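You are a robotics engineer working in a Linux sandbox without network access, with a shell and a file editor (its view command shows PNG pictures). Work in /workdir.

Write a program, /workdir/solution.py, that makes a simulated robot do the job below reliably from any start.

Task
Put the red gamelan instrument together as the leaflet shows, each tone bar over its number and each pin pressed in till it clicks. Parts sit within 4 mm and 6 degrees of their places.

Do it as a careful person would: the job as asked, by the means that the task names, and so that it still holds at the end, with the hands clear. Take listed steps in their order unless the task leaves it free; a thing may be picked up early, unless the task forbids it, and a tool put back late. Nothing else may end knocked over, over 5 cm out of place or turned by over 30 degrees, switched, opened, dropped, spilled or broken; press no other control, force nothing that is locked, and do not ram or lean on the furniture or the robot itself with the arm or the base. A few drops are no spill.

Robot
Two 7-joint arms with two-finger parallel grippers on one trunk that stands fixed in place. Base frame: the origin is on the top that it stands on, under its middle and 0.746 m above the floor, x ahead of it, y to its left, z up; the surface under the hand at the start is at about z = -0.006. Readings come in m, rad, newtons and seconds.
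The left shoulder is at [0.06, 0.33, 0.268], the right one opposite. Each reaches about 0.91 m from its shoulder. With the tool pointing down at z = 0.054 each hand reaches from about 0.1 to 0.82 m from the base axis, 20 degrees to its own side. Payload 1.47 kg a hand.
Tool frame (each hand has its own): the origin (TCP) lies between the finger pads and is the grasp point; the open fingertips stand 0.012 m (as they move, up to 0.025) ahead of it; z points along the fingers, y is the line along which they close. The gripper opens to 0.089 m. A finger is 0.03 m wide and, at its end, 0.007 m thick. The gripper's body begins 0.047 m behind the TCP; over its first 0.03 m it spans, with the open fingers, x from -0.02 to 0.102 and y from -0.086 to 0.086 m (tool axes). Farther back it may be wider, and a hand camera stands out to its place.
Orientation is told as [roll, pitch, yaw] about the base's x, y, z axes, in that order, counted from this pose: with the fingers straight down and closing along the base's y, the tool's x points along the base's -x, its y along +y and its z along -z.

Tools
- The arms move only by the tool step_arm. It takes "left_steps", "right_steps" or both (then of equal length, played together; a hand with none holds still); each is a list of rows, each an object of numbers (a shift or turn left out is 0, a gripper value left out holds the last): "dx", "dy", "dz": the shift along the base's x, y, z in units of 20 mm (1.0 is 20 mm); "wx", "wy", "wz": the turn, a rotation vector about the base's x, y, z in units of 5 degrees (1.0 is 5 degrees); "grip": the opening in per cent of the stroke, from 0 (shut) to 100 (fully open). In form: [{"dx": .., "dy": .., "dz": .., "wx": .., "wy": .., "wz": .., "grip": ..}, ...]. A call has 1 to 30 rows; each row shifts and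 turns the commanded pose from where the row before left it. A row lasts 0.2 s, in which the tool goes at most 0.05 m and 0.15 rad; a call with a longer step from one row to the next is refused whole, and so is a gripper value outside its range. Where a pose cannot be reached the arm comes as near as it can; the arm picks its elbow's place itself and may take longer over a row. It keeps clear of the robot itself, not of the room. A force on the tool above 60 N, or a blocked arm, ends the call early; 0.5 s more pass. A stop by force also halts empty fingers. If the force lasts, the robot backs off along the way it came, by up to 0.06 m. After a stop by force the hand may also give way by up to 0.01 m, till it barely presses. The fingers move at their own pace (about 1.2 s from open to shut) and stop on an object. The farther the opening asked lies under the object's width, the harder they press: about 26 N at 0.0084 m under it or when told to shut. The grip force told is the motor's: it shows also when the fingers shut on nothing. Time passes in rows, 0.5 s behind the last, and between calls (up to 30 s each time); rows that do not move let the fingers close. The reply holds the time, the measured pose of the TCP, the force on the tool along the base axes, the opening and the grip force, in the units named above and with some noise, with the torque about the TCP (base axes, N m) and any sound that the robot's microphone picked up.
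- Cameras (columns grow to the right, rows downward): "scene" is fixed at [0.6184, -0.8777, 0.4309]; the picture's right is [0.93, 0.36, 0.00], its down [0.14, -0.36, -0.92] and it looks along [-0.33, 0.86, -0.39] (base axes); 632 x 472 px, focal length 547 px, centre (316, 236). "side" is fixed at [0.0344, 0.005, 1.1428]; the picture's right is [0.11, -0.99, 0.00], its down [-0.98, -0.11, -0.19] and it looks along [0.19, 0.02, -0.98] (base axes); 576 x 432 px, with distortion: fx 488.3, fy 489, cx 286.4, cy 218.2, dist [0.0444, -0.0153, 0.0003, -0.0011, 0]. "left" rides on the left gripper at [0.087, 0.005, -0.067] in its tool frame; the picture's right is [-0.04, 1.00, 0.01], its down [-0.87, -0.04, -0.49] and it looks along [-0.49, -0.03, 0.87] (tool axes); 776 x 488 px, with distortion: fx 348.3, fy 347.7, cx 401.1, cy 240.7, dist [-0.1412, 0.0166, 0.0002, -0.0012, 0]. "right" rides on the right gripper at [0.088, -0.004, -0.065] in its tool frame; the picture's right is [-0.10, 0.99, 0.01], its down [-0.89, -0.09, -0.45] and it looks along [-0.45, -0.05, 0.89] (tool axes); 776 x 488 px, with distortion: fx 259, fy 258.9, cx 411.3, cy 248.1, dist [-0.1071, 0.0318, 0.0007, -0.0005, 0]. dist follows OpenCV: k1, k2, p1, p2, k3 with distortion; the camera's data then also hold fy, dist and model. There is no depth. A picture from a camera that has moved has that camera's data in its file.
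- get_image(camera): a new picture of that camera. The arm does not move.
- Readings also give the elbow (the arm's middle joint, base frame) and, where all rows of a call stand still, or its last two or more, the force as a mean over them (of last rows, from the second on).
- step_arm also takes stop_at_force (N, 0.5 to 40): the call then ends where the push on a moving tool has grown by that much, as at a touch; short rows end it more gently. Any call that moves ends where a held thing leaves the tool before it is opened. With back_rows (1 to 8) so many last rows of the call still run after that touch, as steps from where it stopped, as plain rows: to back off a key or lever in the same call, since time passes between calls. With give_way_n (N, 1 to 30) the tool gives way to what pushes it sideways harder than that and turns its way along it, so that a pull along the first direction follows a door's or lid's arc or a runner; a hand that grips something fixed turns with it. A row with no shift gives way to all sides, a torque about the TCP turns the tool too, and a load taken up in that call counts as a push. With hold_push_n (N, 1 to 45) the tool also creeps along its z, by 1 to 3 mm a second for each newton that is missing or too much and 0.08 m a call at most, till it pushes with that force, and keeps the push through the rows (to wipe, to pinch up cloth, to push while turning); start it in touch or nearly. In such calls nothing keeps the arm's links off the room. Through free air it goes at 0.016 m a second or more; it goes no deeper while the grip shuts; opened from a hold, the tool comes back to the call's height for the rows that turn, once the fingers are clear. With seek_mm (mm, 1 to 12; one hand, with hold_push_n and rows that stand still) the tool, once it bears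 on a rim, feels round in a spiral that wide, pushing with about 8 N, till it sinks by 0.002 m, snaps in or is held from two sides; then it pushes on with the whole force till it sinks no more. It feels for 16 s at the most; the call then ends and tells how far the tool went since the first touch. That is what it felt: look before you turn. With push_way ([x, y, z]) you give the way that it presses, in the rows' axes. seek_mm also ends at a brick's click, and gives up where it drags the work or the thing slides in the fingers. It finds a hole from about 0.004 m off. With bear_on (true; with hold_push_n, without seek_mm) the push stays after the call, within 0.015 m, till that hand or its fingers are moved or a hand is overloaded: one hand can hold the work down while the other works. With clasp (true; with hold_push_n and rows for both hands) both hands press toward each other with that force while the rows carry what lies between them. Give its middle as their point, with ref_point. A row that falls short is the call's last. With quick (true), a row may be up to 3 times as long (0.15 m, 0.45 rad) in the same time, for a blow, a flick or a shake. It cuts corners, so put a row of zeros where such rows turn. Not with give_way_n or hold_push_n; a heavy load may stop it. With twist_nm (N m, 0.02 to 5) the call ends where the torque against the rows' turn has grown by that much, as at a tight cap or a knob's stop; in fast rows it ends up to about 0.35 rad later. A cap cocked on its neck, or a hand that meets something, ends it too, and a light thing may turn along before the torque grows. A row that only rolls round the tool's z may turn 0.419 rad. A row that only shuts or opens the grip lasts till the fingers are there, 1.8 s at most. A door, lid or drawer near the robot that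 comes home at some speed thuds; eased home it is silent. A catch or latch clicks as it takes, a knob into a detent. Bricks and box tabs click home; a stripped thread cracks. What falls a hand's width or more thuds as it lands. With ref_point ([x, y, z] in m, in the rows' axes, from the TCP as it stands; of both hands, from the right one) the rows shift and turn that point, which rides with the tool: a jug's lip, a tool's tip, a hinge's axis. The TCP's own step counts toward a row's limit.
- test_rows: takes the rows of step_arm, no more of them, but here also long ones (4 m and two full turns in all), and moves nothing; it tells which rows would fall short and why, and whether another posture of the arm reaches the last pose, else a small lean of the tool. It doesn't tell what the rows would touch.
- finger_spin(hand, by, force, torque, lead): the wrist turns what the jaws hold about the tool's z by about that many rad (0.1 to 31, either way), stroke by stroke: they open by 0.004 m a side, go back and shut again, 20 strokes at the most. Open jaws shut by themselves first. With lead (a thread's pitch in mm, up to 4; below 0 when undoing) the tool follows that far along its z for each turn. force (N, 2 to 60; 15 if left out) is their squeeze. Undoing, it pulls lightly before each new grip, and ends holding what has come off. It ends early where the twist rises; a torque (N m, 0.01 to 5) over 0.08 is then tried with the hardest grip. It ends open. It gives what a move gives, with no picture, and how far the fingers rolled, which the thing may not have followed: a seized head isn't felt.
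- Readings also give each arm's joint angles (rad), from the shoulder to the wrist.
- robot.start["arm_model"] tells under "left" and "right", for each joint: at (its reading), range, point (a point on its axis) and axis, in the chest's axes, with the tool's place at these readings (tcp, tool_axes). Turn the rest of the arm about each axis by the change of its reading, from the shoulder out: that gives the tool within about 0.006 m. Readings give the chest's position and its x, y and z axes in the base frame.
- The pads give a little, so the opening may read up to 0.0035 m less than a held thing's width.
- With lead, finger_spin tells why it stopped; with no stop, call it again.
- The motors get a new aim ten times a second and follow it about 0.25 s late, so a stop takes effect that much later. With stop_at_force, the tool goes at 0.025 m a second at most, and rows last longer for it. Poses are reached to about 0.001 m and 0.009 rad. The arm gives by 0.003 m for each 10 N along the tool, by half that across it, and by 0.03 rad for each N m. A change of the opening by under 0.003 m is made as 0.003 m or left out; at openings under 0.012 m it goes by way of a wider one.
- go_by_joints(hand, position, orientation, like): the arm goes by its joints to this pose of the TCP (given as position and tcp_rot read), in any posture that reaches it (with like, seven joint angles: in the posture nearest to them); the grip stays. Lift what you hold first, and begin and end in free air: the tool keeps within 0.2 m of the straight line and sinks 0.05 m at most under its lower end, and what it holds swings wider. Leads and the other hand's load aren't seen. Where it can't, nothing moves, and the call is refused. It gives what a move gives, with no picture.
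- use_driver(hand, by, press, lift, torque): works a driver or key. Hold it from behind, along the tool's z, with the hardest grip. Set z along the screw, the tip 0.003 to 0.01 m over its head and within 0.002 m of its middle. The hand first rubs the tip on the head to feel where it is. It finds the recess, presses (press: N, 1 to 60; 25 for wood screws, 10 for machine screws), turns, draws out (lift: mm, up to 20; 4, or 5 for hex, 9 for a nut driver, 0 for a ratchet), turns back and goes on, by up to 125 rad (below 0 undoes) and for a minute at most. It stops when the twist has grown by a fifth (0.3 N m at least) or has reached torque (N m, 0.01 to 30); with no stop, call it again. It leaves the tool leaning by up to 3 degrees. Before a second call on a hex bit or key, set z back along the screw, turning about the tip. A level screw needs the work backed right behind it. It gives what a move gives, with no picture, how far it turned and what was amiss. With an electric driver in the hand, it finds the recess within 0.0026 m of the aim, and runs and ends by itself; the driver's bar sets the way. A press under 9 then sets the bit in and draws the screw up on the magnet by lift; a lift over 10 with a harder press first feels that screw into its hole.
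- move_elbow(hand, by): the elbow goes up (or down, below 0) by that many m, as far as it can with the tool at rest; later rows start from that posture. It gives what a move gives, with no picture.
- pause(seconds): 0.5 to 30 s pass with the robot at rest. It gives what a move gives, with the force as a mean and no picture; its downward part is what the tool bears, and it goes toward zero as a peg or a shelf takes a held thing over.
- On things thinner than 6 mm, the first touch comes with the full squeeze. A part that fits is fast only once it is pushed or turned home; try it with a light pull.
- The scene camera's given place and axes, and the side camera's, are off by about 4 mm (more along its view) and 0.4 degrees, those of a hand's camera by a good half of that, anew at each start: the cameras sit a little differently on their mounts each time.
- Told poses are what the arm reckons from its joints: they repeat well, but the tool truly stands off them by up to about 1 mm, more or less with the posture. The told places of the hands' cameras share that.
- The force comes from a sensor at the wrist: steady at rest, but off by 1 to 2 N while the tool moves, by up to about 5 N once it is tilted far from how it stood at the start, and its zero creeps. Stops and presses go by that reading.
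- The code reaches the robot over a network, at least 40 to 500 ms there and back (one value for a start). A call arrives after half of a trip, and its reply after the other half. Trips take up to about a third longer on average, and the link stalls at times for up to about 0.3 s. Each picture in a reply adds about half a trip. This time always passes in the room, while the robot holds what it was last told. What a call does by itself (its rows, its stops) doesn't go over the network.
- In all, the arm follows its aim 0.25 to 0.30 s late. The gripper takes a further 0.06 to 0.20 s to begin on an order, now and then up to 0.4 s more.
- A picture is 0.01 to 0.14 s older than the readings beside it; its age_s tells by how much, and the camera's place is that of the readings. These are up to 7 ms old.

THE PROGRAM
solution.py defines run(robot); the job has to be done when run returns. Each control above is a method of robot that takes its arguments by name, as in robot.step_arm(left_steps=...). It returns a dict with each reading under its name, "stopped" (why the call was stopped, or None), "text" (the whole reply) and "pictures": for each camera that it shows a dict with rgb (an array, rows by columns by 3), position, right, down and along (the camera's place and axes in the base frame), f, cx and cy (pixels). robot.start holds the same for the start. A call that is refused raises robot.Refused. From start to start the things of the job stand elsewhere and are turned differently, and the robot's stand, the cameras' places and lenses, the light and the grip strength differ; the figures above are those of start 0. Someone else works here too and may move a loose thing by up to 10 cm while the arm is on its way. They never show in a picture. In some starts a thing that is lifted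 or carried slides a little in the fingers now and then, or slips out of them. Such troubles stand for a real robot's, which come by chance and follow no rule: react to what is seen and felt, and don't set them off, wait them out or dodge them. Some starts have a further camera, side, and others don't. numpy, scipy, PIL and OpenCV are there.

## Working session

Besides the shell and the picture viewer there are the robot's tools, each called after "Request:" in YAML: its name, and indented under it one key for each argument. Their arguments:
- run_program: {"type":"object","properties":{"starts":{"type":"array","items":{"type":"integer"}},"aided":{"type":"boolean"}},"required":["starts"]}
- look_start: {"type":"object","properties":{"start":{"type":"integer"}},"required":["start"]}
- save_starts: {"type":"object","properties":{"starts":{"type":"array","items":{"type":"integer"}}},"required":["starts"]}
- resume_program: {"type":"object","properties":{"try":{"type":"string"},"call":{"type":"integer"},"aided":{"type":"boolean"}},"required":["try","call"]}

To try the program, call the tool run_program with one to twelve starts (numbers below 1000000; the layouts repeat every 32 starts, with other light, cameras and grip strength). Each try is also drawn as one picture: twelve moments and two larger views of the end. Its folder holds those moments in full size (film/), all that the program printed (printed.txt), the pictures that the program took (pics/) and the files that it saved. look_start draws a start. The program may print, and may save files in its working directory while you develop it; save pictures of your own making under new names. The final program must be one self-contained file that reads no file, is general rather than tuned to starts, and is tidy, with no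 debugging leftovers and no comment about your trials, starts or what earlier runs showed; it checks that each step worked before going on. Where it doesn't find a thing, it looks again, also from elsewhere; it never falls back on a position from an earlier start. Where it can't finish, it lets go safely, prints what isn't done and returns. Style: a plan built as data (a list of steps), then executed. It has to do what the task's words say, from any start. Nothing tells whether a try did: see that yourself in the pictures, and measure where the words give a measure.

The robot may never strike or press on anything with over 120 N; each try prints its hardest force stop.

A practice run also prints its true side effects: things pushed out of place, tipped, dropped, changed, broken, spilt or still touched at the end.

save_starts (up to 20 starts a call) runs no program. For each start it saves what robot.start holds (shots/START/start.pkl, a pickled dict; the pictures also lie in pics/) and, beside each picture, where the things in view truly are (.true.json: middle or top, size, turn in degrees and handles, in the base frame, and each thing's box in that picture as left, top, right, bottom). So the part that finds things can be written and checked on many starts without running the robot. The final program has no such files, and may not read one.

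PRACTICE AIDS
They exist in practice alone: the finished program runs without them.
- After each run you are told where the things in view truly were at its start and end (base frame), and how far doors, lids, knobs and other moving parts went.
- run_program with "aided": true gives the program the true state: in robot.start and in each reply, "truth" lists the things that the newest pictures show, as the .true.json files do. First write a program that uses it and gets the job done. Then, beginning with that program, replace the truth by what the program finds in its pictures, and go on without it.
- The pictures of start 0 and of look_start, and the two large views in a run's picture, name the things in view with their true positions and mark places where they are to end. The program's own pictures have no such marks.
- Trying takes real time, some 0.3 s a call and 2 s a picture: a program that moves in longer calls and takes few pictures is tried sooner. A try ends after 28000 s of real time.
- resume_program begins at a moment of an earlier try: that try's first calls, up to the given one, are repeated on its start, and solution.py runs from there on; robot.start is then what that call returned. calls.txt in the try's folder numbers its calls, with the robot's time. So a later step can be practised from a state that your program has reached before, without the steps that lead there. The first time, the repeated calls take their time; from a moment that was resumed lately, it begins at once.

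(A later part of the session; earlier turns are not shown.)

```bash
cd /workdir && ls && wc -l src/*.py && cat src/00_geometry.py src/10_arm.py
```

```text
cam.py
data.py
dev.py
exp
mont.py
pics
py
runs
shots
solution.py
src
start0
tru.py
v
  114 src/00_geometry.py
  124 src/10_arm.py
  146 src/20_view.py
   99 src/25_shape.py
   38 src/30_trough.py
  224 src/40_kinds.py
  129 src/50_room.py
  209 src/60_body.py
 1083 total
import itertools

import cv2
import numpy as np
from scipy import ndimage
from scipy.spatial import ConvexHull, KDTree
from scipy.spatial.transform import Rotation

MM, DEGREE, FAR = 0.001, np.pi / 180, 9.0
HANDS = ("left", "right")
OTHER = {"left": "right", "right": "left"}
EX, EY, EZ = np.eye(3)


class Setback(Exception):
    """A step did not work out; it may be tried again."""


# --------------------------------------------------------------------------
# Geometry. Poses are 4 x 4 matrices; all helpers take stacks of them, too.
# --------------------------------------------------------------------------

def norm(v):
    return np.linalg.norm(v, axis=-1)


def unit(v):
    v = np.asarray(v, float)
    return v / np.maximum(norm(v), 1e-12)[..., None]


def pose(rot=np.eye(3), at=(0, 0, 0)):
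    rot, at = np.asarray(rot), np.asarray(at)
    out = np.zeros(np.broadcast_shapes(rot.shape[:-2], at.shape[:-1]) + (4, 4))
    out[..., :3, :3], out[..., :3, 3], out[..., 3, 3] = rot, at, 1
    return out


def inv(frames):
    return np.linalg.inv(frames)


def carry(frames, points):
    """Points given in the frames, told in the frames' parent."""
    return np.asarray(points) @ np.swapaxes(frames[..., :3, :3], -1, -2) + (
        frames[..., None, :3, 3] if np.ndim(points) > 1 else frames[..., :3, 3])


def shifted(frames, by):
    return pose(at=by) @ frames


def turn(axis, angle):
    """Rotation matrices about unit axes."""
    k = np.cross(np.eye(3), np.asarray(axis, float)[..., None, :])
    angle = np.asarray(angle, float)[..., None, None]
    return np.eye(3) + np.sin(angle) * k + (1 - np.cos(angle)) * k @ k


def axes(z, x):
    """Rotation matrices with the given z axis and an x axis as near as can be to x."""
    z = unit(z)
    y = unit(np.cross(z, x))
    return np.stack(np.broadcast_arrays(np.cross(y, z), y, z), -1)


def nudge(twist):
    """The pose that shifts by twist[:3] and turns by the rotation vector twist[3:6]."""
    return pose(turn(unit(twist[..., 3:6]), norm(twist[..., 3:6])), twist[..., :3])


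def heading(angle):
    return np.stack([np.cos(angle), np.sin(angle), np.zeros_like(angle)], -1)


def angle_between(a, b):
    trace = np.sum(a[..., :3, :3] * b[..., :3, :3], axis=(-1, -2))
    return np.arccos(np.clip((trace - 1) / 2, -1, 1))


def combos(*values):
    """All combinations of the values, as one array for each argument."""
    return [g.ravel() for g in np.meshgrid(*values, indexing="ij")]


def around(count):
    return np.arange(count) * 2 * np.pi / count


def box(xs, ys, zs):
    return np.stack(combos(xs, ys, zs), 1).astype(float)


class Solid:
    """A convex body, given by points."""

    def __init__(self, points):
        hull = ConvexHull(points)
        self.corners = np.asarray(points)[hull.vertices]
        planes = np.unique(hull.equations.round(6), axis=0)
        self.normals, self.offsets = planes[:, :3], planes[:, 3]

    def distance(self, points):
        """A lower bound of the distance; below 0 inside."""
        return (points @ self.normals.T + self.offsets).max(-1)

    def hit(self, eye, rays):
        """How far each ray goes before it meets the body."""
        slope = rays @ self.normals.T
        cross = -(self.normals @ eye + self.offsets) / np.where(np.abs(slope) < 1e-9, 1e-9, slope)
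        enter, leave = np.where(slope < 0, cross, 0).max(-1), np.where(slope >= 0, cross, FAR).min(-1)
        return np.where(np.maximum(enter, 0) < leave, enter, FAR)


# --------------------------------------------------------------------------
# The robot's body
# --------------------------------------------------------------------------

TOOL_DOWN = np.diag([-1.0, 1.0, -1.0])
STROKE = 0.089
FINGER_HALF = 0.0155
MAST = np.array([[0.02, 0, 0.03, 0.055], [0.035, 0, 0.105, 0.05], [-0.04, 0, 0.105, 0.055]]
                + [[0.01 - 0.28 * h, 0, 0.13 + h, 0.035] for h in np.arange(0, 0.9, 0.05)])


def tip_reach(opening):
    """How far the fingertips stand ahead of the TCP; the fingers swing on 55 mm links."""
    return np.sqrt(0.055 ** 2 - (opening / 2 - 0.009) ** 2) - 0.0299


def hand_boxes(opening, margin):
    """Convex pieces of the fingers and the palm, in the tool frame."""
    half, tip, wide = opening / 2, tip_reach(opening), (-FINGER_HALF - margin, FINGER_HALF + margin)
    root = box(wide, (half - margin, half + 0.013 + 2 * margin), [tip - 0.04])
    finger = np.concatenate([root, box(wide, (half - margin, half + 0.008 + margin), [tip + margin])])
    link = np.concatenate([root, box(wide, (0, 0.06 + 0.6 * half + margin), (-0.042 - 0.3 * half, -0.075))])
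    return [finger, link, finger * [1, -1, 1], link * [1, -1, 1], box((-0.027, 0.038), (-0.056, 0.056), (-0.044, -0.15))]


def hand_points(openings):
    """Points on the fingers, the palm and the camera for each opening, in the tool frame."""
    half, tip = openings[:, None] / 2, tip_reach(openings)[:, None]
    out, back = np.array([(0, 0), (3, 0), (6, 0), (6, 7), (12, 13), (12, 21), (12, 30), (13, 39)]).T * MM
    share = np.linspace(0.2, 1, 5)
    y = np.c_[half + out, (1 - share) * (half + 0.013) + share * (0.058 + 0.68 * half)]
    z = np.c_[tip - back, (1 - share) * (tip - 0.039) + share * (-0.041 - 0.45 * half)]
    sides = [np.stack([np.full_like(y, x), side * y, z], -1) for x in np.linspace(-1, 1, 5) * FINGER_HALF for side in (1, -1)]
    palm = np.concatenate([box((-0.025, 0.005, 0.035), np.linspace(-0.053, 0.053, 5), [-0.046]),
                           box((0.075, 0.114), (-0.022, 0.022), [-0.066]), box([-0.058], (-0.018, 0.018), [-0.084])])
    return np.concatenate(sides + [np.broadcast_to(palm, (len(y),) + palm.shape)], 1)


def hand_balls(opening):
    """Balls (x, y, z, radius) that cover the hand, in the tool frame; the first six are the fingers'."""
    half = opening / 2
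    pairs = [(0, half + 0.005, tip_reach(opening) - 0.012, 0.019), (0, half + 0.018, -0.022, 0.023),
             (0, 0.042 + 0.66 * half, -0.052, 0.02), (0.005, 0.025, -0.075, 0.037), (0, 0.015, -0.125, 0.042)]
    single = [(0, 0, -0.18, 0.05), (-0.042, 0, -0.103, 0.027), (0.094, 0, -0.083, 0.025), (0.06, 0, -0.11, 0.018)]
    return np.array([(x, side * y, z, r) for x, y, z, r in pairs for side in (1, -1)] + single)


def place_balls(frames, balls):
    centres = carry(frames, balls[:, :3])
    return np.concatenate([centres, np.broadcast_to(balls[:, 3:], centres.shape[:-1] + (1,))], -1)


def ball_gap(a, b):
    """The least gap between two sets of balls."""
    a, b = a[..., :, None, :], b[..., None, :, :]
    return (norm(a[..., :3] - b[..., :3]) - a[..., 3] - b[..., 3]).min((-1, -2))


class Arm:
    """Kinematics and bulk of one arm. Postures come in stacks of shape (n, 7)."""

    def __init__(self, name, start):
        model, chest = start["arm_model"][name], np.array(start["chest position"])
        self.at, self.range = np.array(model["at"]), np.array(model["range"])
        self.points, self.axes = np.array(model["point"]) + chest, unit(model["axis"])
        tool_axes = np.array(model["tool_axes"])
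        self.tool = pose(axes(tool_axes[2], tool_axes[0]), np.array(model["tcp"]) + chest)
        self.sense = np.sign(self.axes[0, 2])
        self.shoulder = self.points[0]
        self.column = np.array([[*self.shoulder[:2], z, 0.056] for z in np.arange(0, 0.29, 0.04)])

    def chain(self, q):
        """The tool's pose, and each joint's point and axis."""
        link, points, joint_axes = np.tile(np.eye(4), (len(q), 1, 1)), [], []
        for point, axis, angle in zip(self.points, self.axes, (q - self.at).T):
            points.append(carry(link, point))
            joint_axes.append(link[:, :3, :3] @ axis)
            rot = turn(axis, angle)
            link = link @ pose(rot, point - rot @ point)
        return link @ self.tool, np.stack(points, 1), np.stack(joint_axes, 1)

    def solve(self, goals, seed=None):
        """Elbow-up postures for the tool poses, and which of them are good."""
        if seed is None:
            wrist = carry(goals, -0.25 * EZ) - self.shoulder
            q = np.tile([0, -0.1, 0, 2.0, 0, 1.1, 0], (len(goals), 1)).astype(float)
            q[:, 0] = self.sense * np.arctan2(wrist[:, 1], wrist[:, 0])
        else:
            q = np.array(np.broadcast_to(seed, (len(goals), 7)))
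        moving, todo = [0, 1, 3, 4, 5], np.arange(len(q))
        for _ in range(30):
            tool, points, joint_axes = self.chain(q[todo])
            tcp, z = tool[:, None, :3, 3], tool[:, None, :3, 2]
            error = np.concatenate([goals[todo, :3, 3] - tcp[:, 0], 0.3 * (goals[todo, :3, 2] - z[:, 0])], 1)
            jac = np.concatenate([np.cross(joint_axes, tcp - points), 0.3 * np.cross(joint_axes, z)], 2)[:, moving]
            step = np.linalg.solve(jac @ jac.transpose(0, 2, 1) + 1e-4 * np.eye(5), jac @ error[..., None])[..., 0]
            q[np.ix_(todo, moving)] += step / np.maximum(1, np.abs(step).max(1, keepdims=True) / 0.35)
            q[:, :6] = np.clip(q[:, :6], self.range[:6, 0] + 0.12, self.range[:6, 1] - 0.12)
            todo = todo[norm(error) > 2e-4]
            if not len(todo):
                break
        tool, _, joint_axes = self.chain(q)
        have, want = tool[:, :3, 0], goals[:, :3, 0]
        q[:, 6] += np.arctan2(np.sum(np.cross(have, want) * joint_axes[:, 6], 1), np.sum(have * want, 1))
        if seed is None:
            q[:, 6] = (q[:, 6] + np.pi) % (2 * np.pi) - np.pi
        good = (np.abs(q[:, 6]) < self.range[6, 1] - 0.12) & (q[:, 3] > 0.75)
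        good &= (np.abs(q[:, 5]) > 0.2) | (np.abs(q[:, 4]) < 0.2)
        good[todo] = False
        return q, good

    def link_balls(self, q):
        """Balls that cover the links; the first five are the upper arm's."""
        _, p, a = self.chain(q)
        upper, fore = p[:, 2] - p[:, 1], self.sense * a[:, 4]
        balls = [(p[:, 1] + 0.06 * a[:, 1], 0.06), (p[:, 1] + 0.2 * upper + 0.065 * a[:, 1], 0.055),
                 (p[:, 1] + 0.4 * upper + 0.03 * a[:, 1], 0.075), (p[:, 1] + 0.62 * upper, 0.055),
                 (p[:, 1] + 0.82 * upper - 0.015 * a[:, 3], 0.055), (p[:, 3], 0.06), (p[:, 3] - 0.06 * a[:, 3], 0.055),
                 (p[:, 4] - 0.26 * fore - 0.04 * a[:, 3], 0.065), (p[:, 4] - 0.18 * fore, 0.05),
                 (p[:, 4] - 0.1 * fore - 0.02 * a[:, 5], 0.06), (p[:, 4], 0.055), (p[:, 4] - 0.045 * a[:, 5], 0.05),
                 (p[:, 6] - 0.09 * self.sense * a[:, 6], 0.055)]
        return np.stack([np.c_[centre, np.full(len(q), radius)] for centre, radius in balls], 1)
```

```bash
cd /workdir && cat src/20_view.py src/25_shape.py src/30_trough.py
```

```text
# --------------------------------------------------------------------------
# Pictures, and fitting shapes to them
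# --------------------------------------------------------------------------

RED, GREEN, BLUE = np.eye(3)


def pick(image, pixels):
    """The image's values at the pixels, interpolated."""
    flat = pixels.reshape(-1, 2).astype(np.float32)
    padded = np.resize(flat, (len(flat) // 512 + 1, 512, 2))
    values = cv2.remap(image, padded, None, cv2.INTER_LINEAR, borderMode=cv2.BORDER_REPLICATE)
    return values.reshape((-1,) + image.shape[2:])[:len(flat)].reshape(pixels.shape[:-1] + image.shape[2:])


class View:
    """A picture with its camera, and how far it sees before a known solid or ball is in the way."""

    def __init__(self, camera, picture, solids, balls):
        self.camera = camera
        self.rgb = cv2.GaussianBlur(picture["rgb"].astype(np.float32), (0, 0), 0.6)
        self.log = np.log(self.rgb + 12)
        self.size = np.array(self.rgb.shape[1::-1])
        self.frame = pose(axes(picture["along"], picture["right"]), picture["position"])
        self.focal = np.array([picture["f"], picture.get("fy", picture["f"])])
        self.centre = np.array([picture["cx"], picture["cy"]])
        self.lens = picture.get("dist", np.zeros(5))
        r2 = np.arange(0, 6, 0.02)
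        self.rim = r2[np.cumprod(1 + 3 * self.lens[0] * r2 + 5 * self.lens[1] * r2 ** 2 > 0.25) > 0][-1]
        self.fan = self.rays(np.stack(np.meshgrid(*(np.arange(1.5, n + 4, 4) for n in self.size)), -1))
        along = self.fan @ (balls[:, :3] - self.eye).T
        chord = along ** 2 - norm(balls[:, :3] - self.eye) ** 2 + balls[:, 3] ** 2
        self.depth = np.where((chord > 0) & (along > 0), along - np.sqrt(np.abs(chord)), FAR).min(-1)
        self.block(solids)

    def correct(self, fix, gains):
        self.frame, self.fan = self.frame @ fix, self.fan @ (self.frame @ fix @ inv(self.frame))[:3, :3].T
        self.log = np.log(self.rgb * np.float32(gains) + 12)

    def block(self, solids):
        for solid in solids:
            self.depth = np.minimum(self.depth, solid.hit(self.eye, self.fan))

    @property
    def eye(self):
        return self.frame[:3, 3]

    def bend(self, xy):
        k1, k2, p1, p2, k3 = self.lens
        x, y = xy[..., 0], xy[..., 1]
        r2 = x * x + y * y
        gain = 1 + r2 * (k1 + r2 * (k2 + r2 * k3)) + 2 * (p1 * y + p2 * x)
        return np.stack([x * gain + p2 * r2, y * gain + p1 * r2], -1)

    def project(self, points):
        local = (points - self.eye) @ self.frame[:3, :3]
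        xy = local[..., :2] / np.maximum(local[..., 2:], 1e-4)
        inside = (xy * xy).sum(-1, keepdims=True) < self.rim
        return np.where(inside, self.bend(xy * inside) * self.focal + self.centre, -1e3)

    def rays(self, pixels):
        xy = want = (np.asarray(pixels) - self.centre) / self.focal
        for _ in range(20):
            xy = np.clip(xy + want - self.bend(xy), -2.5, 2.5)
        return unit(xy @ self.frame[:3, :2].T + self.frame[:3, 2])

    def at_height(self, pixels, z):
        rays = self.rays(pixels)
        return self.eye + rays * ((z - self.eye[2]) / np.minimum(rays[..., 2], -1e-3))[..., None]

    def sees(self, points, pixels=None):
        pixels = self.project(points) if pixels is None else pixels
        within = np.clip(pixels, 4, self.size - 5)
        cells = within.astype(int) // 4
        return (within == pixels).all(-1) & (norm(points - self.eye) < self.depth[cells[..., 1], cells[..., 0]] + 0.008)

    def colour(self, points):
        return pick(self.log, self.project(points))


def outline(corners, step, closed=True):
    """Short segments (n, 2, 3) along a polygon in the plane z = 0; its inside lies to their left."""
    corners = np.c_[np.asarray(corners, float), np.zeros(len(corners))]
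    segments = []
    for a, b in zip(corners, np.roll(corners, -1, 0)[:len(corners) - (not closed)]):
        points = np.linspace(a, b, max(round(norm(b - a) / step), 1) + 1)
        segments.append(np.stack([points[:-1], points[1:]], 1))
    return np.concatenate(segments)


def rectangle(half_x, half_y, step):
    return outline([(-half_x, -half_y), (half_x, -half_y), (half_x, half_y), (-half_x, half_y)], step)


def circle(radius, count):
    return outline(radius / np.cos(np.pi / count) * heading(around(count))[:, :2], 1.0)


def find_edges(view, segments, tints, reach):
    """For each segment: the nearest clear edge within reach (pixels), its normal and a weight.

    A segment's tint is the mix of colours that is higher inside.
    """
    ends = view.project(segments)
    normal = unit(ends[:, 1] - ends[:, 0])[:, ::-1] * [-1, 1]
    steps = np.arange(-reach - 1.5, reach + 1.6, 0.5)
    profile = np.sqrt(pick(view.rgb, ends.mean(1)[:, None] + steps[:, None] * normal[:, None]) + 20)
    change = profile[:, :-4] - profile[:, 4:]
    agrees = (unit(change / profile[:, 2:-2]) * unit(tints)[:, None]).sum(-1)
    strength = norm(change) * np.clip(0.15 + agrees, 0, 0.7)
    before, at, after = strength[:, :-2], strength[:, 1:-1], strength[:, 2:]
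    peaks = at * (at >= before) * (at > after)
    best = np.arange(len(at)), np.argmax(peaks * np.exp(-0.7 * (steps[3:-3] / reach) ** 2), 1)
    offset = steps[3:-3][best[1]] + 0.25 * (after - before)[best] / np.maximum((2 * at - before - after)[best], 1e-6)
    weight = np.clip(peaks[best] - 0.2, 0, 1) * view.sees(segments.mean(1))
    return ends.mean(1) + (offset * (weight > 0))[:, None] * normal, normal, weight


def fit_edges(views, model, tints, spread, reaches):
    """Fits model(params, view), which gives segments, to the pictures' edges.

    The params start at zero and are expected within spread. Returns them, and the share of the
    segments in sight that lie on an edge.
    """
    spread = np.asarray(spread, float)
    params = np.zeros(len(spread))
    for reach in reaches:
        misses, slopes, weights = [], [], []
        for view in views:
            edges, normal, weight = find_edges(view, model(params, view), tints, reach)
            trials = [params, *(params + np.diag(1e-3 * spread))]
            pixels = view.project(np.array([model(trial, view).mean(1) for trial in trials]))
            miss = ((edges - pixels) * normal).sum(-1)
            misses.append(miss[0])
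            slopes.append((miss[0] - miss[1:]).T * 1e3)
            weights.append(weight * (np.abs(miss[0] - miss[1:]).max(0) < 0.5))
        miss, slope, weight = (np.concatenate(v) for v in (misses, slopes, weights))
        step = np.zeros(len(spread))
        for width in np.geomspace(reach, 0.2 * reach + 0.1, 6):
            weighted = slope.T * weight / (1 + ((miss - slope @ step) / width) ** 2) ** 2
            step = np.linalg.solve(weighted @ slope + np.eye(len(step)), weighted @ miss - params / spread)
        params = params + step * spread
    in_sight = sum(view.sees(model(params, view).mean(1)).sum() for view in views)
    return params, np.sum((weight > 0.1) & (np.abs(miss - slope @ step) < 1)) / max(in_sight, 8)


class Paint:
    """A surface colour: the mix (tint) in which it stands out, and its bounds.

    The bounds are those of a third of the log brightness, log red/green and log green/blue.
    """
    MEASURES = np.array([[1 / 9, 1, 0], [1 / 9, -1, 1], [1 / 9, 0, -1]])

    def __init__(self, tint, low=(-FAR,) * 3, high=(FAR,) * 3):
        self.tint, self.low, self.high = np.array(tint), np.array(low), np.array(high)

    def suits(self, colours):
        measures = colours @ self.MEASURES
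        return np.clip(1 - np.maximum(self.low - measures, measures - self.high).max(-1) / 0.15, 0, 1)


class Shape:
    """How a thing looks: outlines in its xy plane, drawn out along z or, if round, spun about y.

    Each piece is (segments, paint, depth, half, wall): how far the paint reaches inward, half the
    piece's thickness, and whether it is a wall rather than a mark on the two faces. Pieces of the
    sunk paint may be hidden in a hole while the thing stands upright.
    """

    def __init__(self, pieces, scale=1.0, is_round=False, lenience=0.05, sunk=None):
        self.is_round, self.lenience = is_round, lenience
        self.sunk = np.array([piece[1] is sunk for piece in pieces])
        self.segments = scale * np.concatenate([piece[0] for piece in pieces])
        paints, depth, self.wall = (np.array([p[k] for p in pieces for _ in p[0]]) for k in (1, 2, 4))
        half = np.concatenate([np.broadcast_to(p[3], p[0].shape[:2]) for p in pieces])
        self.paint = Paint(*zip(*((p.tint, p.low, p.high) for p in paints)))
        self.depth, self.half = scale * depth, scale * half
        self.middles, self.lengths = self.segments.mean(1), norm(self.segments[:, 1] - self.segments[:, 0])
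        self.normals = np.cross(self.segments[:, 1] - self.segments[:, 0], EZ)
        joined = norm(self.segments[:, 0] - np.roll(self.segments[:, 1], 1, 0)) < 1e-6
        self.joins = np.arange(len(joined))[:, None] - np.c_[joined, 0 * joined]
        self.centre = (self.middles.min(0) + self.middles.max(0)) / 2
        self.radius = norm(self.middles - self.centre).max()
        self.members = np.repeat(np.eye(len(pieces)), [len(piece[0]) for piece in pieces], 0)
        self.members /= self.members.sum(0)

    def edges(self, frames, eye):
        """The segments that show from the eye."""
        if self.is_round:
            spun = axes(frames[..., :3, 1], eye - frames[..., :3, 3])[..., [1, 2, 0]]
            frames = pose(spun, frames[..., :3, 3])
        eye = (eye - frames[..., None, :3, 3]) @ frames[..., :3, :3]
        front = np.where(eye[..., 2] >= 0, 1, -1)
        wall_shows = self.wall & (((eye - self.middles) * self.normals).sum(-1) > 0)
        z = self.half * np.where(wall_shows, -front, front)[..., self.joins]
        local = self.segments + z[..., None] * EZ
        local = np.where(front[..., None, None] > 0, local, local[..., ::-1, :])
        return carry(frames, local.reshape(local.shape[:-3] + (-1, 3))).reshape(local.shape)

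    def match(self, views, frames, width):
        """How well the pictures show the thing at each pose, up to 1; every piece has to show."""
        total, count = np.zeros(frames.shape[:-2] + (1,)), 0.15
        for view in views:
            segments = self.edges(frames, view.eye)
            ends = view.project(segments)
            middle, along = (ends[..., 0, :] + ends[..., 1, :]) / 2, ends[..., 1, :] - ends[..., 0, :]
            zoom = view.focal[0] / norm(frames[..., None, None, :3, 3] - view.eye)
            outward = unit(along)[..., ::-1] * [-1, 1] * zoom
            inside = pick(view.log, middle - outward * np.minimum(width, self.depth)[:, None])
            contrast = ((inside - pick(view.log, middle + outward * width)) * self.paint.tint).sum(-1)
            shows = np.maximum(np.tanh(contrast), -0.2) * self.paint.suits(inside)
            seen = view.sees(segments[..., 0, :], middle) * norm(along) / (zoom[..., 0] * self.lengths)
            total, count = total + (shows * seen) @ self.members, count + seen @ self.members
        credit = 0.4 * self.sunk * (frames[..., 2, 1:2] > 0.8)
        return np.exp(np.log(np.maximum(total / count, credit) + self.lenience).mean(-1)) - self.lenience

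    def climb(self, views, frames, widths, freedom=np.ones(6)):
        """Moves each pose to where it matches best, in random steps along the room's axes."""
        random = np.random.default_rng(0)
        for width in widths:
            twists = random.normal(size=(40, 6)) * freedom * np.repeat([0.6 * width, width / self.radius], 3)
            twists *= random.random((40, 6)) < np.linspace(0, 0.7, 40)[:, None] ** 0.5
            pivots = pose(at=carry(frames, self.centre))[:, None]
            trials = pivots @ nudge(twists) @ inv(pivots) @ frames[:, None]
            scores = self.match(views, trials, width)
            frames = trials[np.arange(len(frames)), scores.argmax(1)]
        return frames, scores.max(1)

    def fit(self, views, frame, spread, reaches=(4, 3, 2, 2)):
        """The pose near frame that fits the pictures' edges, and the share of edges that it meets."""
        twist, share = fit_edges(views, lambda t, view: self.edges(frame @ nudge(t), view.eye), self.paint.tint, spread, reaches)
        return frame @ nudge(twist), share


def best_views(views, points, count):
    """The views that show the points most fully, nearly and steeply."""
    ways = [view.eye - points.mean(0) for view in views]
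    merits = [view.sees(points).mean() ** 3 * unit(way)[2] ** 2 / norm(way) for view, way in zip(views, ways)]
    return [views[k] for k in np.argsort(merits)[::-1][:count] if merits[k] > 0.2 * max(merits)]


def top_few(frames, scores, count):
    return frames[np.argsort(-scores)[:count]]


# --------------------------------------------------------------------------
# The things' shapes at scale 1. The trough's frame lies in the middle of its
# top: x runs from place 1 to place 7, y from the sockets to the posts.
# --------------------------------------------------------------------------

TROUGH_HALF, TROUGH_HEIGHT, ROPE_HEIGHT, MORTISE_X = (0.245, 0.075), 0.0555, 0.004, 0.222
BAR_X = (np.arange(7) - 3) * 0.058
BAR_HOLE_Y = np.linspace(0.054, 0.033, 7)


def trough_shape():
    pits = [rectangle(0.1997, 0.0138, 0.02)]
    pits += [rectangle(0.009, 0.0141, 0.005) + [x, 0, 0] for x in (-MORTISE_X, MORTISE_X)]
    pits += [rectangle(0.0027, 0.0027, 0.003) + [x, -y, 0] for x, y in zip(BAR_X, BAR_HOLE_Y)]
    rope = rectangle(0.196, 0.0031, 0.018) + [0, 0, 0.0037]
    ropes = [rope + side * (0.0335 - 0.0604 * rope[..., :1]) * EY for side in (1, -1)]
    return Shape([(rectangle(*TROUGH_HALF, 0.015), Paint(2 * RED), 0.02, 0, False),
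                  (np.concatenate(pits), Paint(-2 * RED), 0.003, 0, False),
                  (np.concatenate(ropes), Paint(2 * GREEN), 0.003, 0, False)])


TROUGH = trough_shape()
TROUGH_TOP = Shape([(rectangle(*TROUGH_HALF, 0.04), Paint(RED - GREEN), 0.015, 0, False),
                    (rectangle(*TROUGH_HALF, 0.04), Paint(RED), 0.015, 0, False)])
LEAFLET_HALF, LEAFLET_SLOPE = (0.21, 0.16), 60 * DEGREE
LEAFLET = Shape([(rectangle(*LEAFLET_HALF, 0.03), Paint(RED + 0.5 * BLUE), 0.008, 0, False)])
PAPER = np.array([0.02, 0.03, -0.05])
TABLE_HALF = (0.425, 0.65)
TABLE = Shape([(rectangle(*TABLE_HALF, 0.04), Paint((-3, 1.5, 1.5)), 0.03, 0, False)])


def trough_boxes():
    """The trough's body, its front shelf, the two cradles and the posts."""
    return ([box((-0.245, 0.245), (-0.075, 0.075), (-0.07, 0)), box((-0.085, 0.085), (-0.127, 0), (-0.07, -0.042))]
            + [box((x - 0.005, x + 0.005), (-0.121, -0.095), (-0.07, -0.014)) for x in (-0.035, 0.035)]
            + [box((-0.003, 0.003), (-0.003, 0.003), (0, 0.023)) + [x, y, 0] for x, y in zip(BAR_X, BAR_HOLE_Y)])
```

```bash
cd /workdir && cat src/40_kinds.py
```

```text
# --------------------------------------------------------------------------
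# The kinds of parts: how they look, lie and are held. Each has its length along y.
# --------------------------------------------------------------------------

UPRIGHT = turn(EX, np.pi / 2)
BLACK = Paint((-0.5, -1.2, -1.1), (0, -0.33, -0.12), (1.25, 0.15, 0.25))
STEEL = Paint((1.5, -0.5, 1.5), (1.25, -0.28, -0.1), (FAR, 0.12, 0.22))
GOLD = Paint((1.2, 1.8, -1.0), (1.25, -0.15, 0.2), (FAR, 0.48, FAR))
HOLE = Paint((-1.0, -1.0, 0.5))
JADE = Paint((-1.8, 6.0, -4.2), (0, -FAR, 0.22), (FAR, -0.3, FAR))
CURL = Paint((3.0, 0, 0), (1.25, -0.45, 0.25), (FAR, 0.15, FAR))
WOOD = Paint((2.0, 0, -1.2), (1.15, -0.05, 0.33), (FAR, 0.4, FAR))
BROWN = Paint((3.0, -3.8, 0), (1.05, 0.27, 0.2), (1.65, 0.75, FAR))


def spun_points(profile, step):
    """Points on the body that the half profile (radius, y) sweeps about y."""
    rim = np.unique(outline(profile, step, closed=False).reshape(-1, 3), axis=0)
    return carry(pose(turn(EY, around(8))), rim).reshape(-1, 3)


def drawn_points(segments, half, layers):
    """Points on the body that is the outline drawn out along z."""
    rim = segments[:, 0]
    face = np.concatenate([rim, rim.mean(0) + 0.66 * (rim - rim.mean(0)), rim.mean(0) + 0.33 * (rim - rim.mean(0))])
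    return np.concatenate([face + z * EZ for z in np.linspace(-half, half, layers)])


def both_sides(profile, step, paint, depth, bulge):
    """The two pieces of a round shape that a half profile gives; seen aslant, its ends bulge."""
    right = outline(profile, step, closed=False)
    return [(side, paint, depth, bulge * np.sqrt(np.max(side[..., 0] ** 2) - side[..., 0] ** 2), True)
            for side in (right, right[::-1, ::-1] * [-1, 1, 1])]


def spots(view, paint, size, z, wanted):
    """Where, at height z, the picture shows spots of that paint and size; the clearest first."""
    sigma = max(0.35 * size * view.focal[0] / (view.eye[2] - z), 1.0)
    value = view.log @ paint.tint.astype(np.float32)
    response = cv2.GaussianBlur(value, (0, 0), 0.6 * sigma) - cv2.GaussianBlur(value, (0, 0), 1.6 * sigma)
    response = cv2.GaussianBlur(np.clip(response, 0, 0.8) * paint.suits(view.log), (0, 0), 0.6 * sigma)
    peaks = (response == ndimage.maximum_filter(response, int(2 * sigma + 4))) & (response > 0.06)
    points = view.at_height(np.argwhere(peaks)[:, ::-1], z)
    keep = wanted(points) & view.sees(points)
    return top_few(points[keep], response[peaks][keep], 40)


class Part:
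    """A part as it was last seen."""

    def __init__(self, kind, frame, score=1.0, views=()):
        self.kind, self.frame, self.score, self.views = kind, frame, score, views

    @property
    def points(self):
        return carry(self.frame, self.kind.points)

    @property
    def centre(self):
        return carry(self.frame, self.kind.shape.centre)


def clearest(parts):
    return max(parts, key=lambda part: part.score)


class Kind:
    """What all kinds share: a clue leads to poses, which are tried against several views.

    A clue is (paint, size, poses about the spot); heights are those that a spot may have.
    """
    view_count, heart = 4, np.zeros(3)

    def guesses(self, views, table_z, wanted):
        """For each spot, the poses that suit its own picture best, at each height that it may have."""
        heights = table_z + self.scale * np.array(self.heights)
        for view, (paint, size, rests) in itertools.product(views, self.clues):
            for spot in spots(view, paint, size, heights[0], wanted):
                frames = shifted(rests, spot)
                scores = self.rough.match([view], frames, self.slack)
                if scores.max() > 0.6 * self.enough:
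                    ways = (heights - heights[0])[:, None] * (view.eye - spot) / (view.eye - spot)[2]
                    yield shifted(top_few(frames, scores, 4)[:, None], ways).reshape(-1, 4, 4)

    def find(self, views, table_z, wanted, tries):
        """The parts of this kind in the wanted region, the clearest first."""
        leads, found, kept = [], [], []
        for frames in self.guesses(views, table_z, wanted):
            near = best_views(views, carry(frames[0], self.shape.middles), self.view_count)
            above = carry(frames, self.shape.middles)[..., 2].min(1) > table_z - 0.005
            scores = self.rough.match(near, frames, self.slack) * above
            leads.append((scores.max(), top_few(frames, scores, 3), near))
        for _, frames, near in sorted(leads, key=lambda lead: -lead[0]):
            known = [part.score for part in found if near and self.same(frames[0], part.frame, near)]
            if near and len(found) < tries and len(known) < 2 and max(known, default=0) < 0.65:
                found.append(self.polish(near, frames))
        for part in sorted(found, key=lambda part: -part.score):
            rests = -0.005 < part.points[:, 2].min() - table_z < 0.09
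            if part.score > self.enough and rests and not any(self.same(part.frame, k.frame, part.views) for k in kept):
                kept.append(part)
        return kept

    def polish(self, views, frames):
        frames, scores = self.shape.climb(views, frames, np.geomspace(1.2 * self.slack, 0.002, 7))
        frame, _ = self.shape.fit(views, frames[scores.argmax()], [0.003] * 3 + [0.1] * 3, (3, 2, 2))
        return Part(self, frame, self.shape.match(views, frame, 0.002), views)

    def same(self, a, b, views):
        """Whether the two poses cover each other in so many views that they are one thing."""
        a, b = carry(a, self.heart), carry(b, self.heart)
        return np.mean([norm(np.cross(a - b, unit(a - view.eye))) < self.apart for view in views]) > 0.4


class Bar(Kind):
    """The frame lies in the middle; the number reads with +y as its top."""
    heights = (0.025, 0.004, 0.045, 0.063)
    slack, enough, apart = 0.004, 0.35, 0.025
    NUMBERS = [[(-5, 7), (1, 11), (1, -10), (-5, -10), (7, -10)],
               [(-6, 7), (-2, 10.5), (3, 10), (6, 6), (4, 1), (-4, -6), (-6, -10), (7, -10)],
               [(-6, 7), (-1, 10.5), (5, 8), (5, 3), (-1, 0.5), (6, -3), (6, -7), (0, -10), (-6, -7)],
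               [(8, -5), (-8, -5), (3, 11), (3.5, -11)],
               [(6, 10.5), (-4, 10.5), (-5, 1), (1, 3), (6, 0), (6, -6), (0, -10), (-6, -7)],
               [(5, 8), (0, 10.5), (-5, 6), (-6, -3), (-2, -10), (4, -9), (6, -4), (3, 2), (-5, 0)],
               [(-7, 10.5), (6, 10.5), (0, -1), (-2, -11)]]

    def __init__(self, scale, index, family):
        self.name, self.scale, self.family = f"tone bar {index + 1}", scale, family
        self.hole_y, half = scale * BAR_HOLE_Y[index], BAR_HOLE_Y[index] + 0.026
        side, end = (outline(line, 0.013, closed=False) for line in ([(0.019, -half), (0.019, half)], [(-0.019, -half), (0.019, -half)]))
        pieces = [(side, GOLD, 0.008, 0.004, True), (end, GOLD, 0.008, 0.004, True),
                  (circle(0.004, 6) - BAR_HOLE_Y[index] * EY, HOLE, 0.004, 0.004, False)]
        pieces += [(segments * [-1, -1, 1], *rest) for segments, *rest in pieces]
        self.shape, self.rough = Shape(pieces, scale), Shape(pieces[:4], scale)
        self.points = scale * drawn_points(rectangle(0.019, half, 0.004), 0.004, 2)
        self.clues = [(HOLE, 0.008, pose(turn(EZ, around(72))) @ pose(at=self.hole_y * EY))]
        self.number = scale * (outline(np.array(self.NUMBERS[index]) * MM, MM, closed=False).mean(1) + 0.004 * EZ)

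    def polish(self, views, frames):
        """Tells the bars apart by their length, counted from the hole that gave the clue."""
        frame = top_few(*self.rough.climb(views, frames, [self.slack] * 3), 1)[0]
        trials = [(bar, frame @ pose(at=(bar.hole_y - self.hole_y) * EY)) for bar in self.family]
        trials.sort(key=lambda trial: -trial[0].shape.match(views, trial[1], self.slack))
        part = clearest([Kind.polish(bar, views, frame[None]) for bar, frame in trials[:3]])
        part.frame = max((part.frame, part.frame @ pose(turn(EZ, np.pi))), key=lambda f: part.kind.ink(views, f))
        return part

    def ink(self, views, frame):
        """How much ink lies along the strokes of the number."""
        strokes = carry(frame, self.number)
        return -sum(view.colour(strokes)[:, :2].mean() for view in views if view.sees(frame[:3, 3]))


class Pin(Kind):
    """The frame lies in the middle of the head; the shaft points along -y."""
    name = "pin"
    heights = (0.0075, 0.016, 0.026, 0.036, 0.046, 0.075)
    slack, enough, apart = 0.003, 0.35, 0.009
    HEAD = np.array([(2.5, -8), (7.5, -8), (7.5, 4), (4.5, 8), (0, 8)]) * MM
    SHAFT = np.array([(0.6, -42), (2.5, -37), (2.5, -8)]) * MM

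    def __init__(self, scale):
        self.scale = scale
        self.shape = self.rough = Shape(both_sides(self.HEAD[:3], 0.004, BLACK, 0.005, 1) + both_sides(self.HEAD[2:], 0.006, BLACK, 0.005, 0.85)
                           + both_sides(self.SHAFT, 0.006, STEEL, 0.0025, 0), scale, True, 0.3, STEEL)
        self.points = scale * spun_points(np.concatenate([self.SHAFT, self.HEAD[1:]]), 0.003)
        lying = pose(turn(EZ, around(48)))
        leaning = pose(np.concatenate([turn(EZ, around(16)) @ turn(EX, 0.6), turn(EZ, around(12)) @ turn(EX, 1.1), [UPRIGHT]]))
        self.clues = [(BLACK, 0.015, np.concatenate([lying, leaning])),
                      (STEEL, 0.005, np.concatenate([lying @ pose(at=y * EY) for y in np.arange(0.012, 0.04, 0.005)]))]


class Scroll(Kind):
    """The frame lies in the middle of the shoulder; the tenon points along -y, the head leans to -x."""
    name = "scroll"
    heights, view_count, heart = (0.035, 0.021, 0.05, 0.065), 6, np.array([-0.01, 0.034, 0])
    slack, enough, apart = 0.006, 0.33, 0.03
    BODY = np.array([(15.5, 0), (15.5, 19), (7, 34), (5.5, 40), (4.5, 56), (0, 63), (-9, 70.5), (-15, 71.5),
                     (-25, 69.5), (-30, 67), (-36, 56), (-38, 47), (-33, 28), (-20, 13), (-15.5, 0)]) * MM
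    TENON = np.array([(-8.8, -1), (-8.8, -18), (-6.8, -22), (6.8, -22), (8.8, -18), (8.8, -1)]) * MM

    def __init__(self, scale):
        self.scale = scale
        angle = np.linspace(1, 11.35 ** 1.6, 18) ** (1 / 1.6)
        curl = (2.55 + angle[:, None] * 5 / np.pi) * heading(angle)[:, :2] + (-17.6, 50.6)
        line = outline(np.concatenate([curl, [(0, 5)]]) * MM, 0.009, closed=False)
        edge = 0.0009 * unit(np.cross(line[:, 1] - line[:, 0], EZ))[:, None]
        self.shape = self.rough = Shape([(outline(self.BODY, 0.009, closed=False), JADE, 0.008, 0.02, True),
                            (outline(self.TENON, 0.006), WOOD, 0.006, 0.0137, True),
                            (np.concatenate([line + edge, (line - edge)[:, ::-1]]), CURL, 0.0009, 0.02, False)], scale, False, 1, WOOD)
        self.points = scale * np.concatenate([drawn_points(outline(self.BODY, 0.004), 0.02, 9),
                                              drawn_points(outline(self.TENON, 0.004), 0.0137, 6)])
        tips = np.concatenate([turn(EX, np.array([0, np.pi])), [UPRIGHT], turn(EY, np.array([1, -1]) * np.pi / 2)])
        rests = pose((turn(EZ, around(24))[:, None] @ tips).reshape(-1, 3, 3))
        self.clues = [(JADE, 0.05, rests @ pose(at=-self.heart))]

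    def polish(self, views, frames):
        """A scroll may lean any way, and looks much alike when turned round: all turns are tried, twice."""
        turns = np.concatenate([self.clues[0][2], pose(Rotation.random(500, 0).as_matrix()) @ pose(at=-self.heart)])
        hits = [super().polish(views, frames)]
        for _ in range(2):
            if 0.7 * self.enough < clearest(hits).score < 0.7:
                frames = shifted(turns, carry(clearest(hits).frame, self.heart))
                frames = top_few(frames, self.shape.match(views, frames, self.slack), 16)
                frames = top_few(*self.shape.climb(views, frames, [self.slack] * 4), 3)
                hits += [Kind.polish(self, views, frame[None]) for frame in frames]
        return clearest(hits)


class Mallet(Kind):
    """The frame lies in the middle; the head is at +y."""
    name = "mallet"
    heights = (0.022, 0.017, 0.028, 0.036)
    slack, enough, apart = 0.005, 0.4, 0.05
    HANDLE = np.array([(0, -90), (6.5, -89), (6.5, 65)]) * MM
    HEAD = np.array([(6.5, 65), (12, 65), (17.5, 73), (17.5, 82), (12, 90), (0, 90)]) * MM

    def __init__(self, scale):
        self.scale = scale
        self.shape = self.rough = Shape(both_sides(self.HANDLE, 0.014, BROWN, 0.005, 1)
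                           + both_sides(self.HEAD, 0.007, WOOD, 0.008, 0.75), scale, True)
        self.points = scale * spun_points(np.concatenate([self.HANDLE, self.HEAD[1:]]), 0.004)
        self.clues = [(WOOD, 0.028, pose(turn(EZ, around(90))) @ pose(at=-0.0775 * scale * EY))]
```

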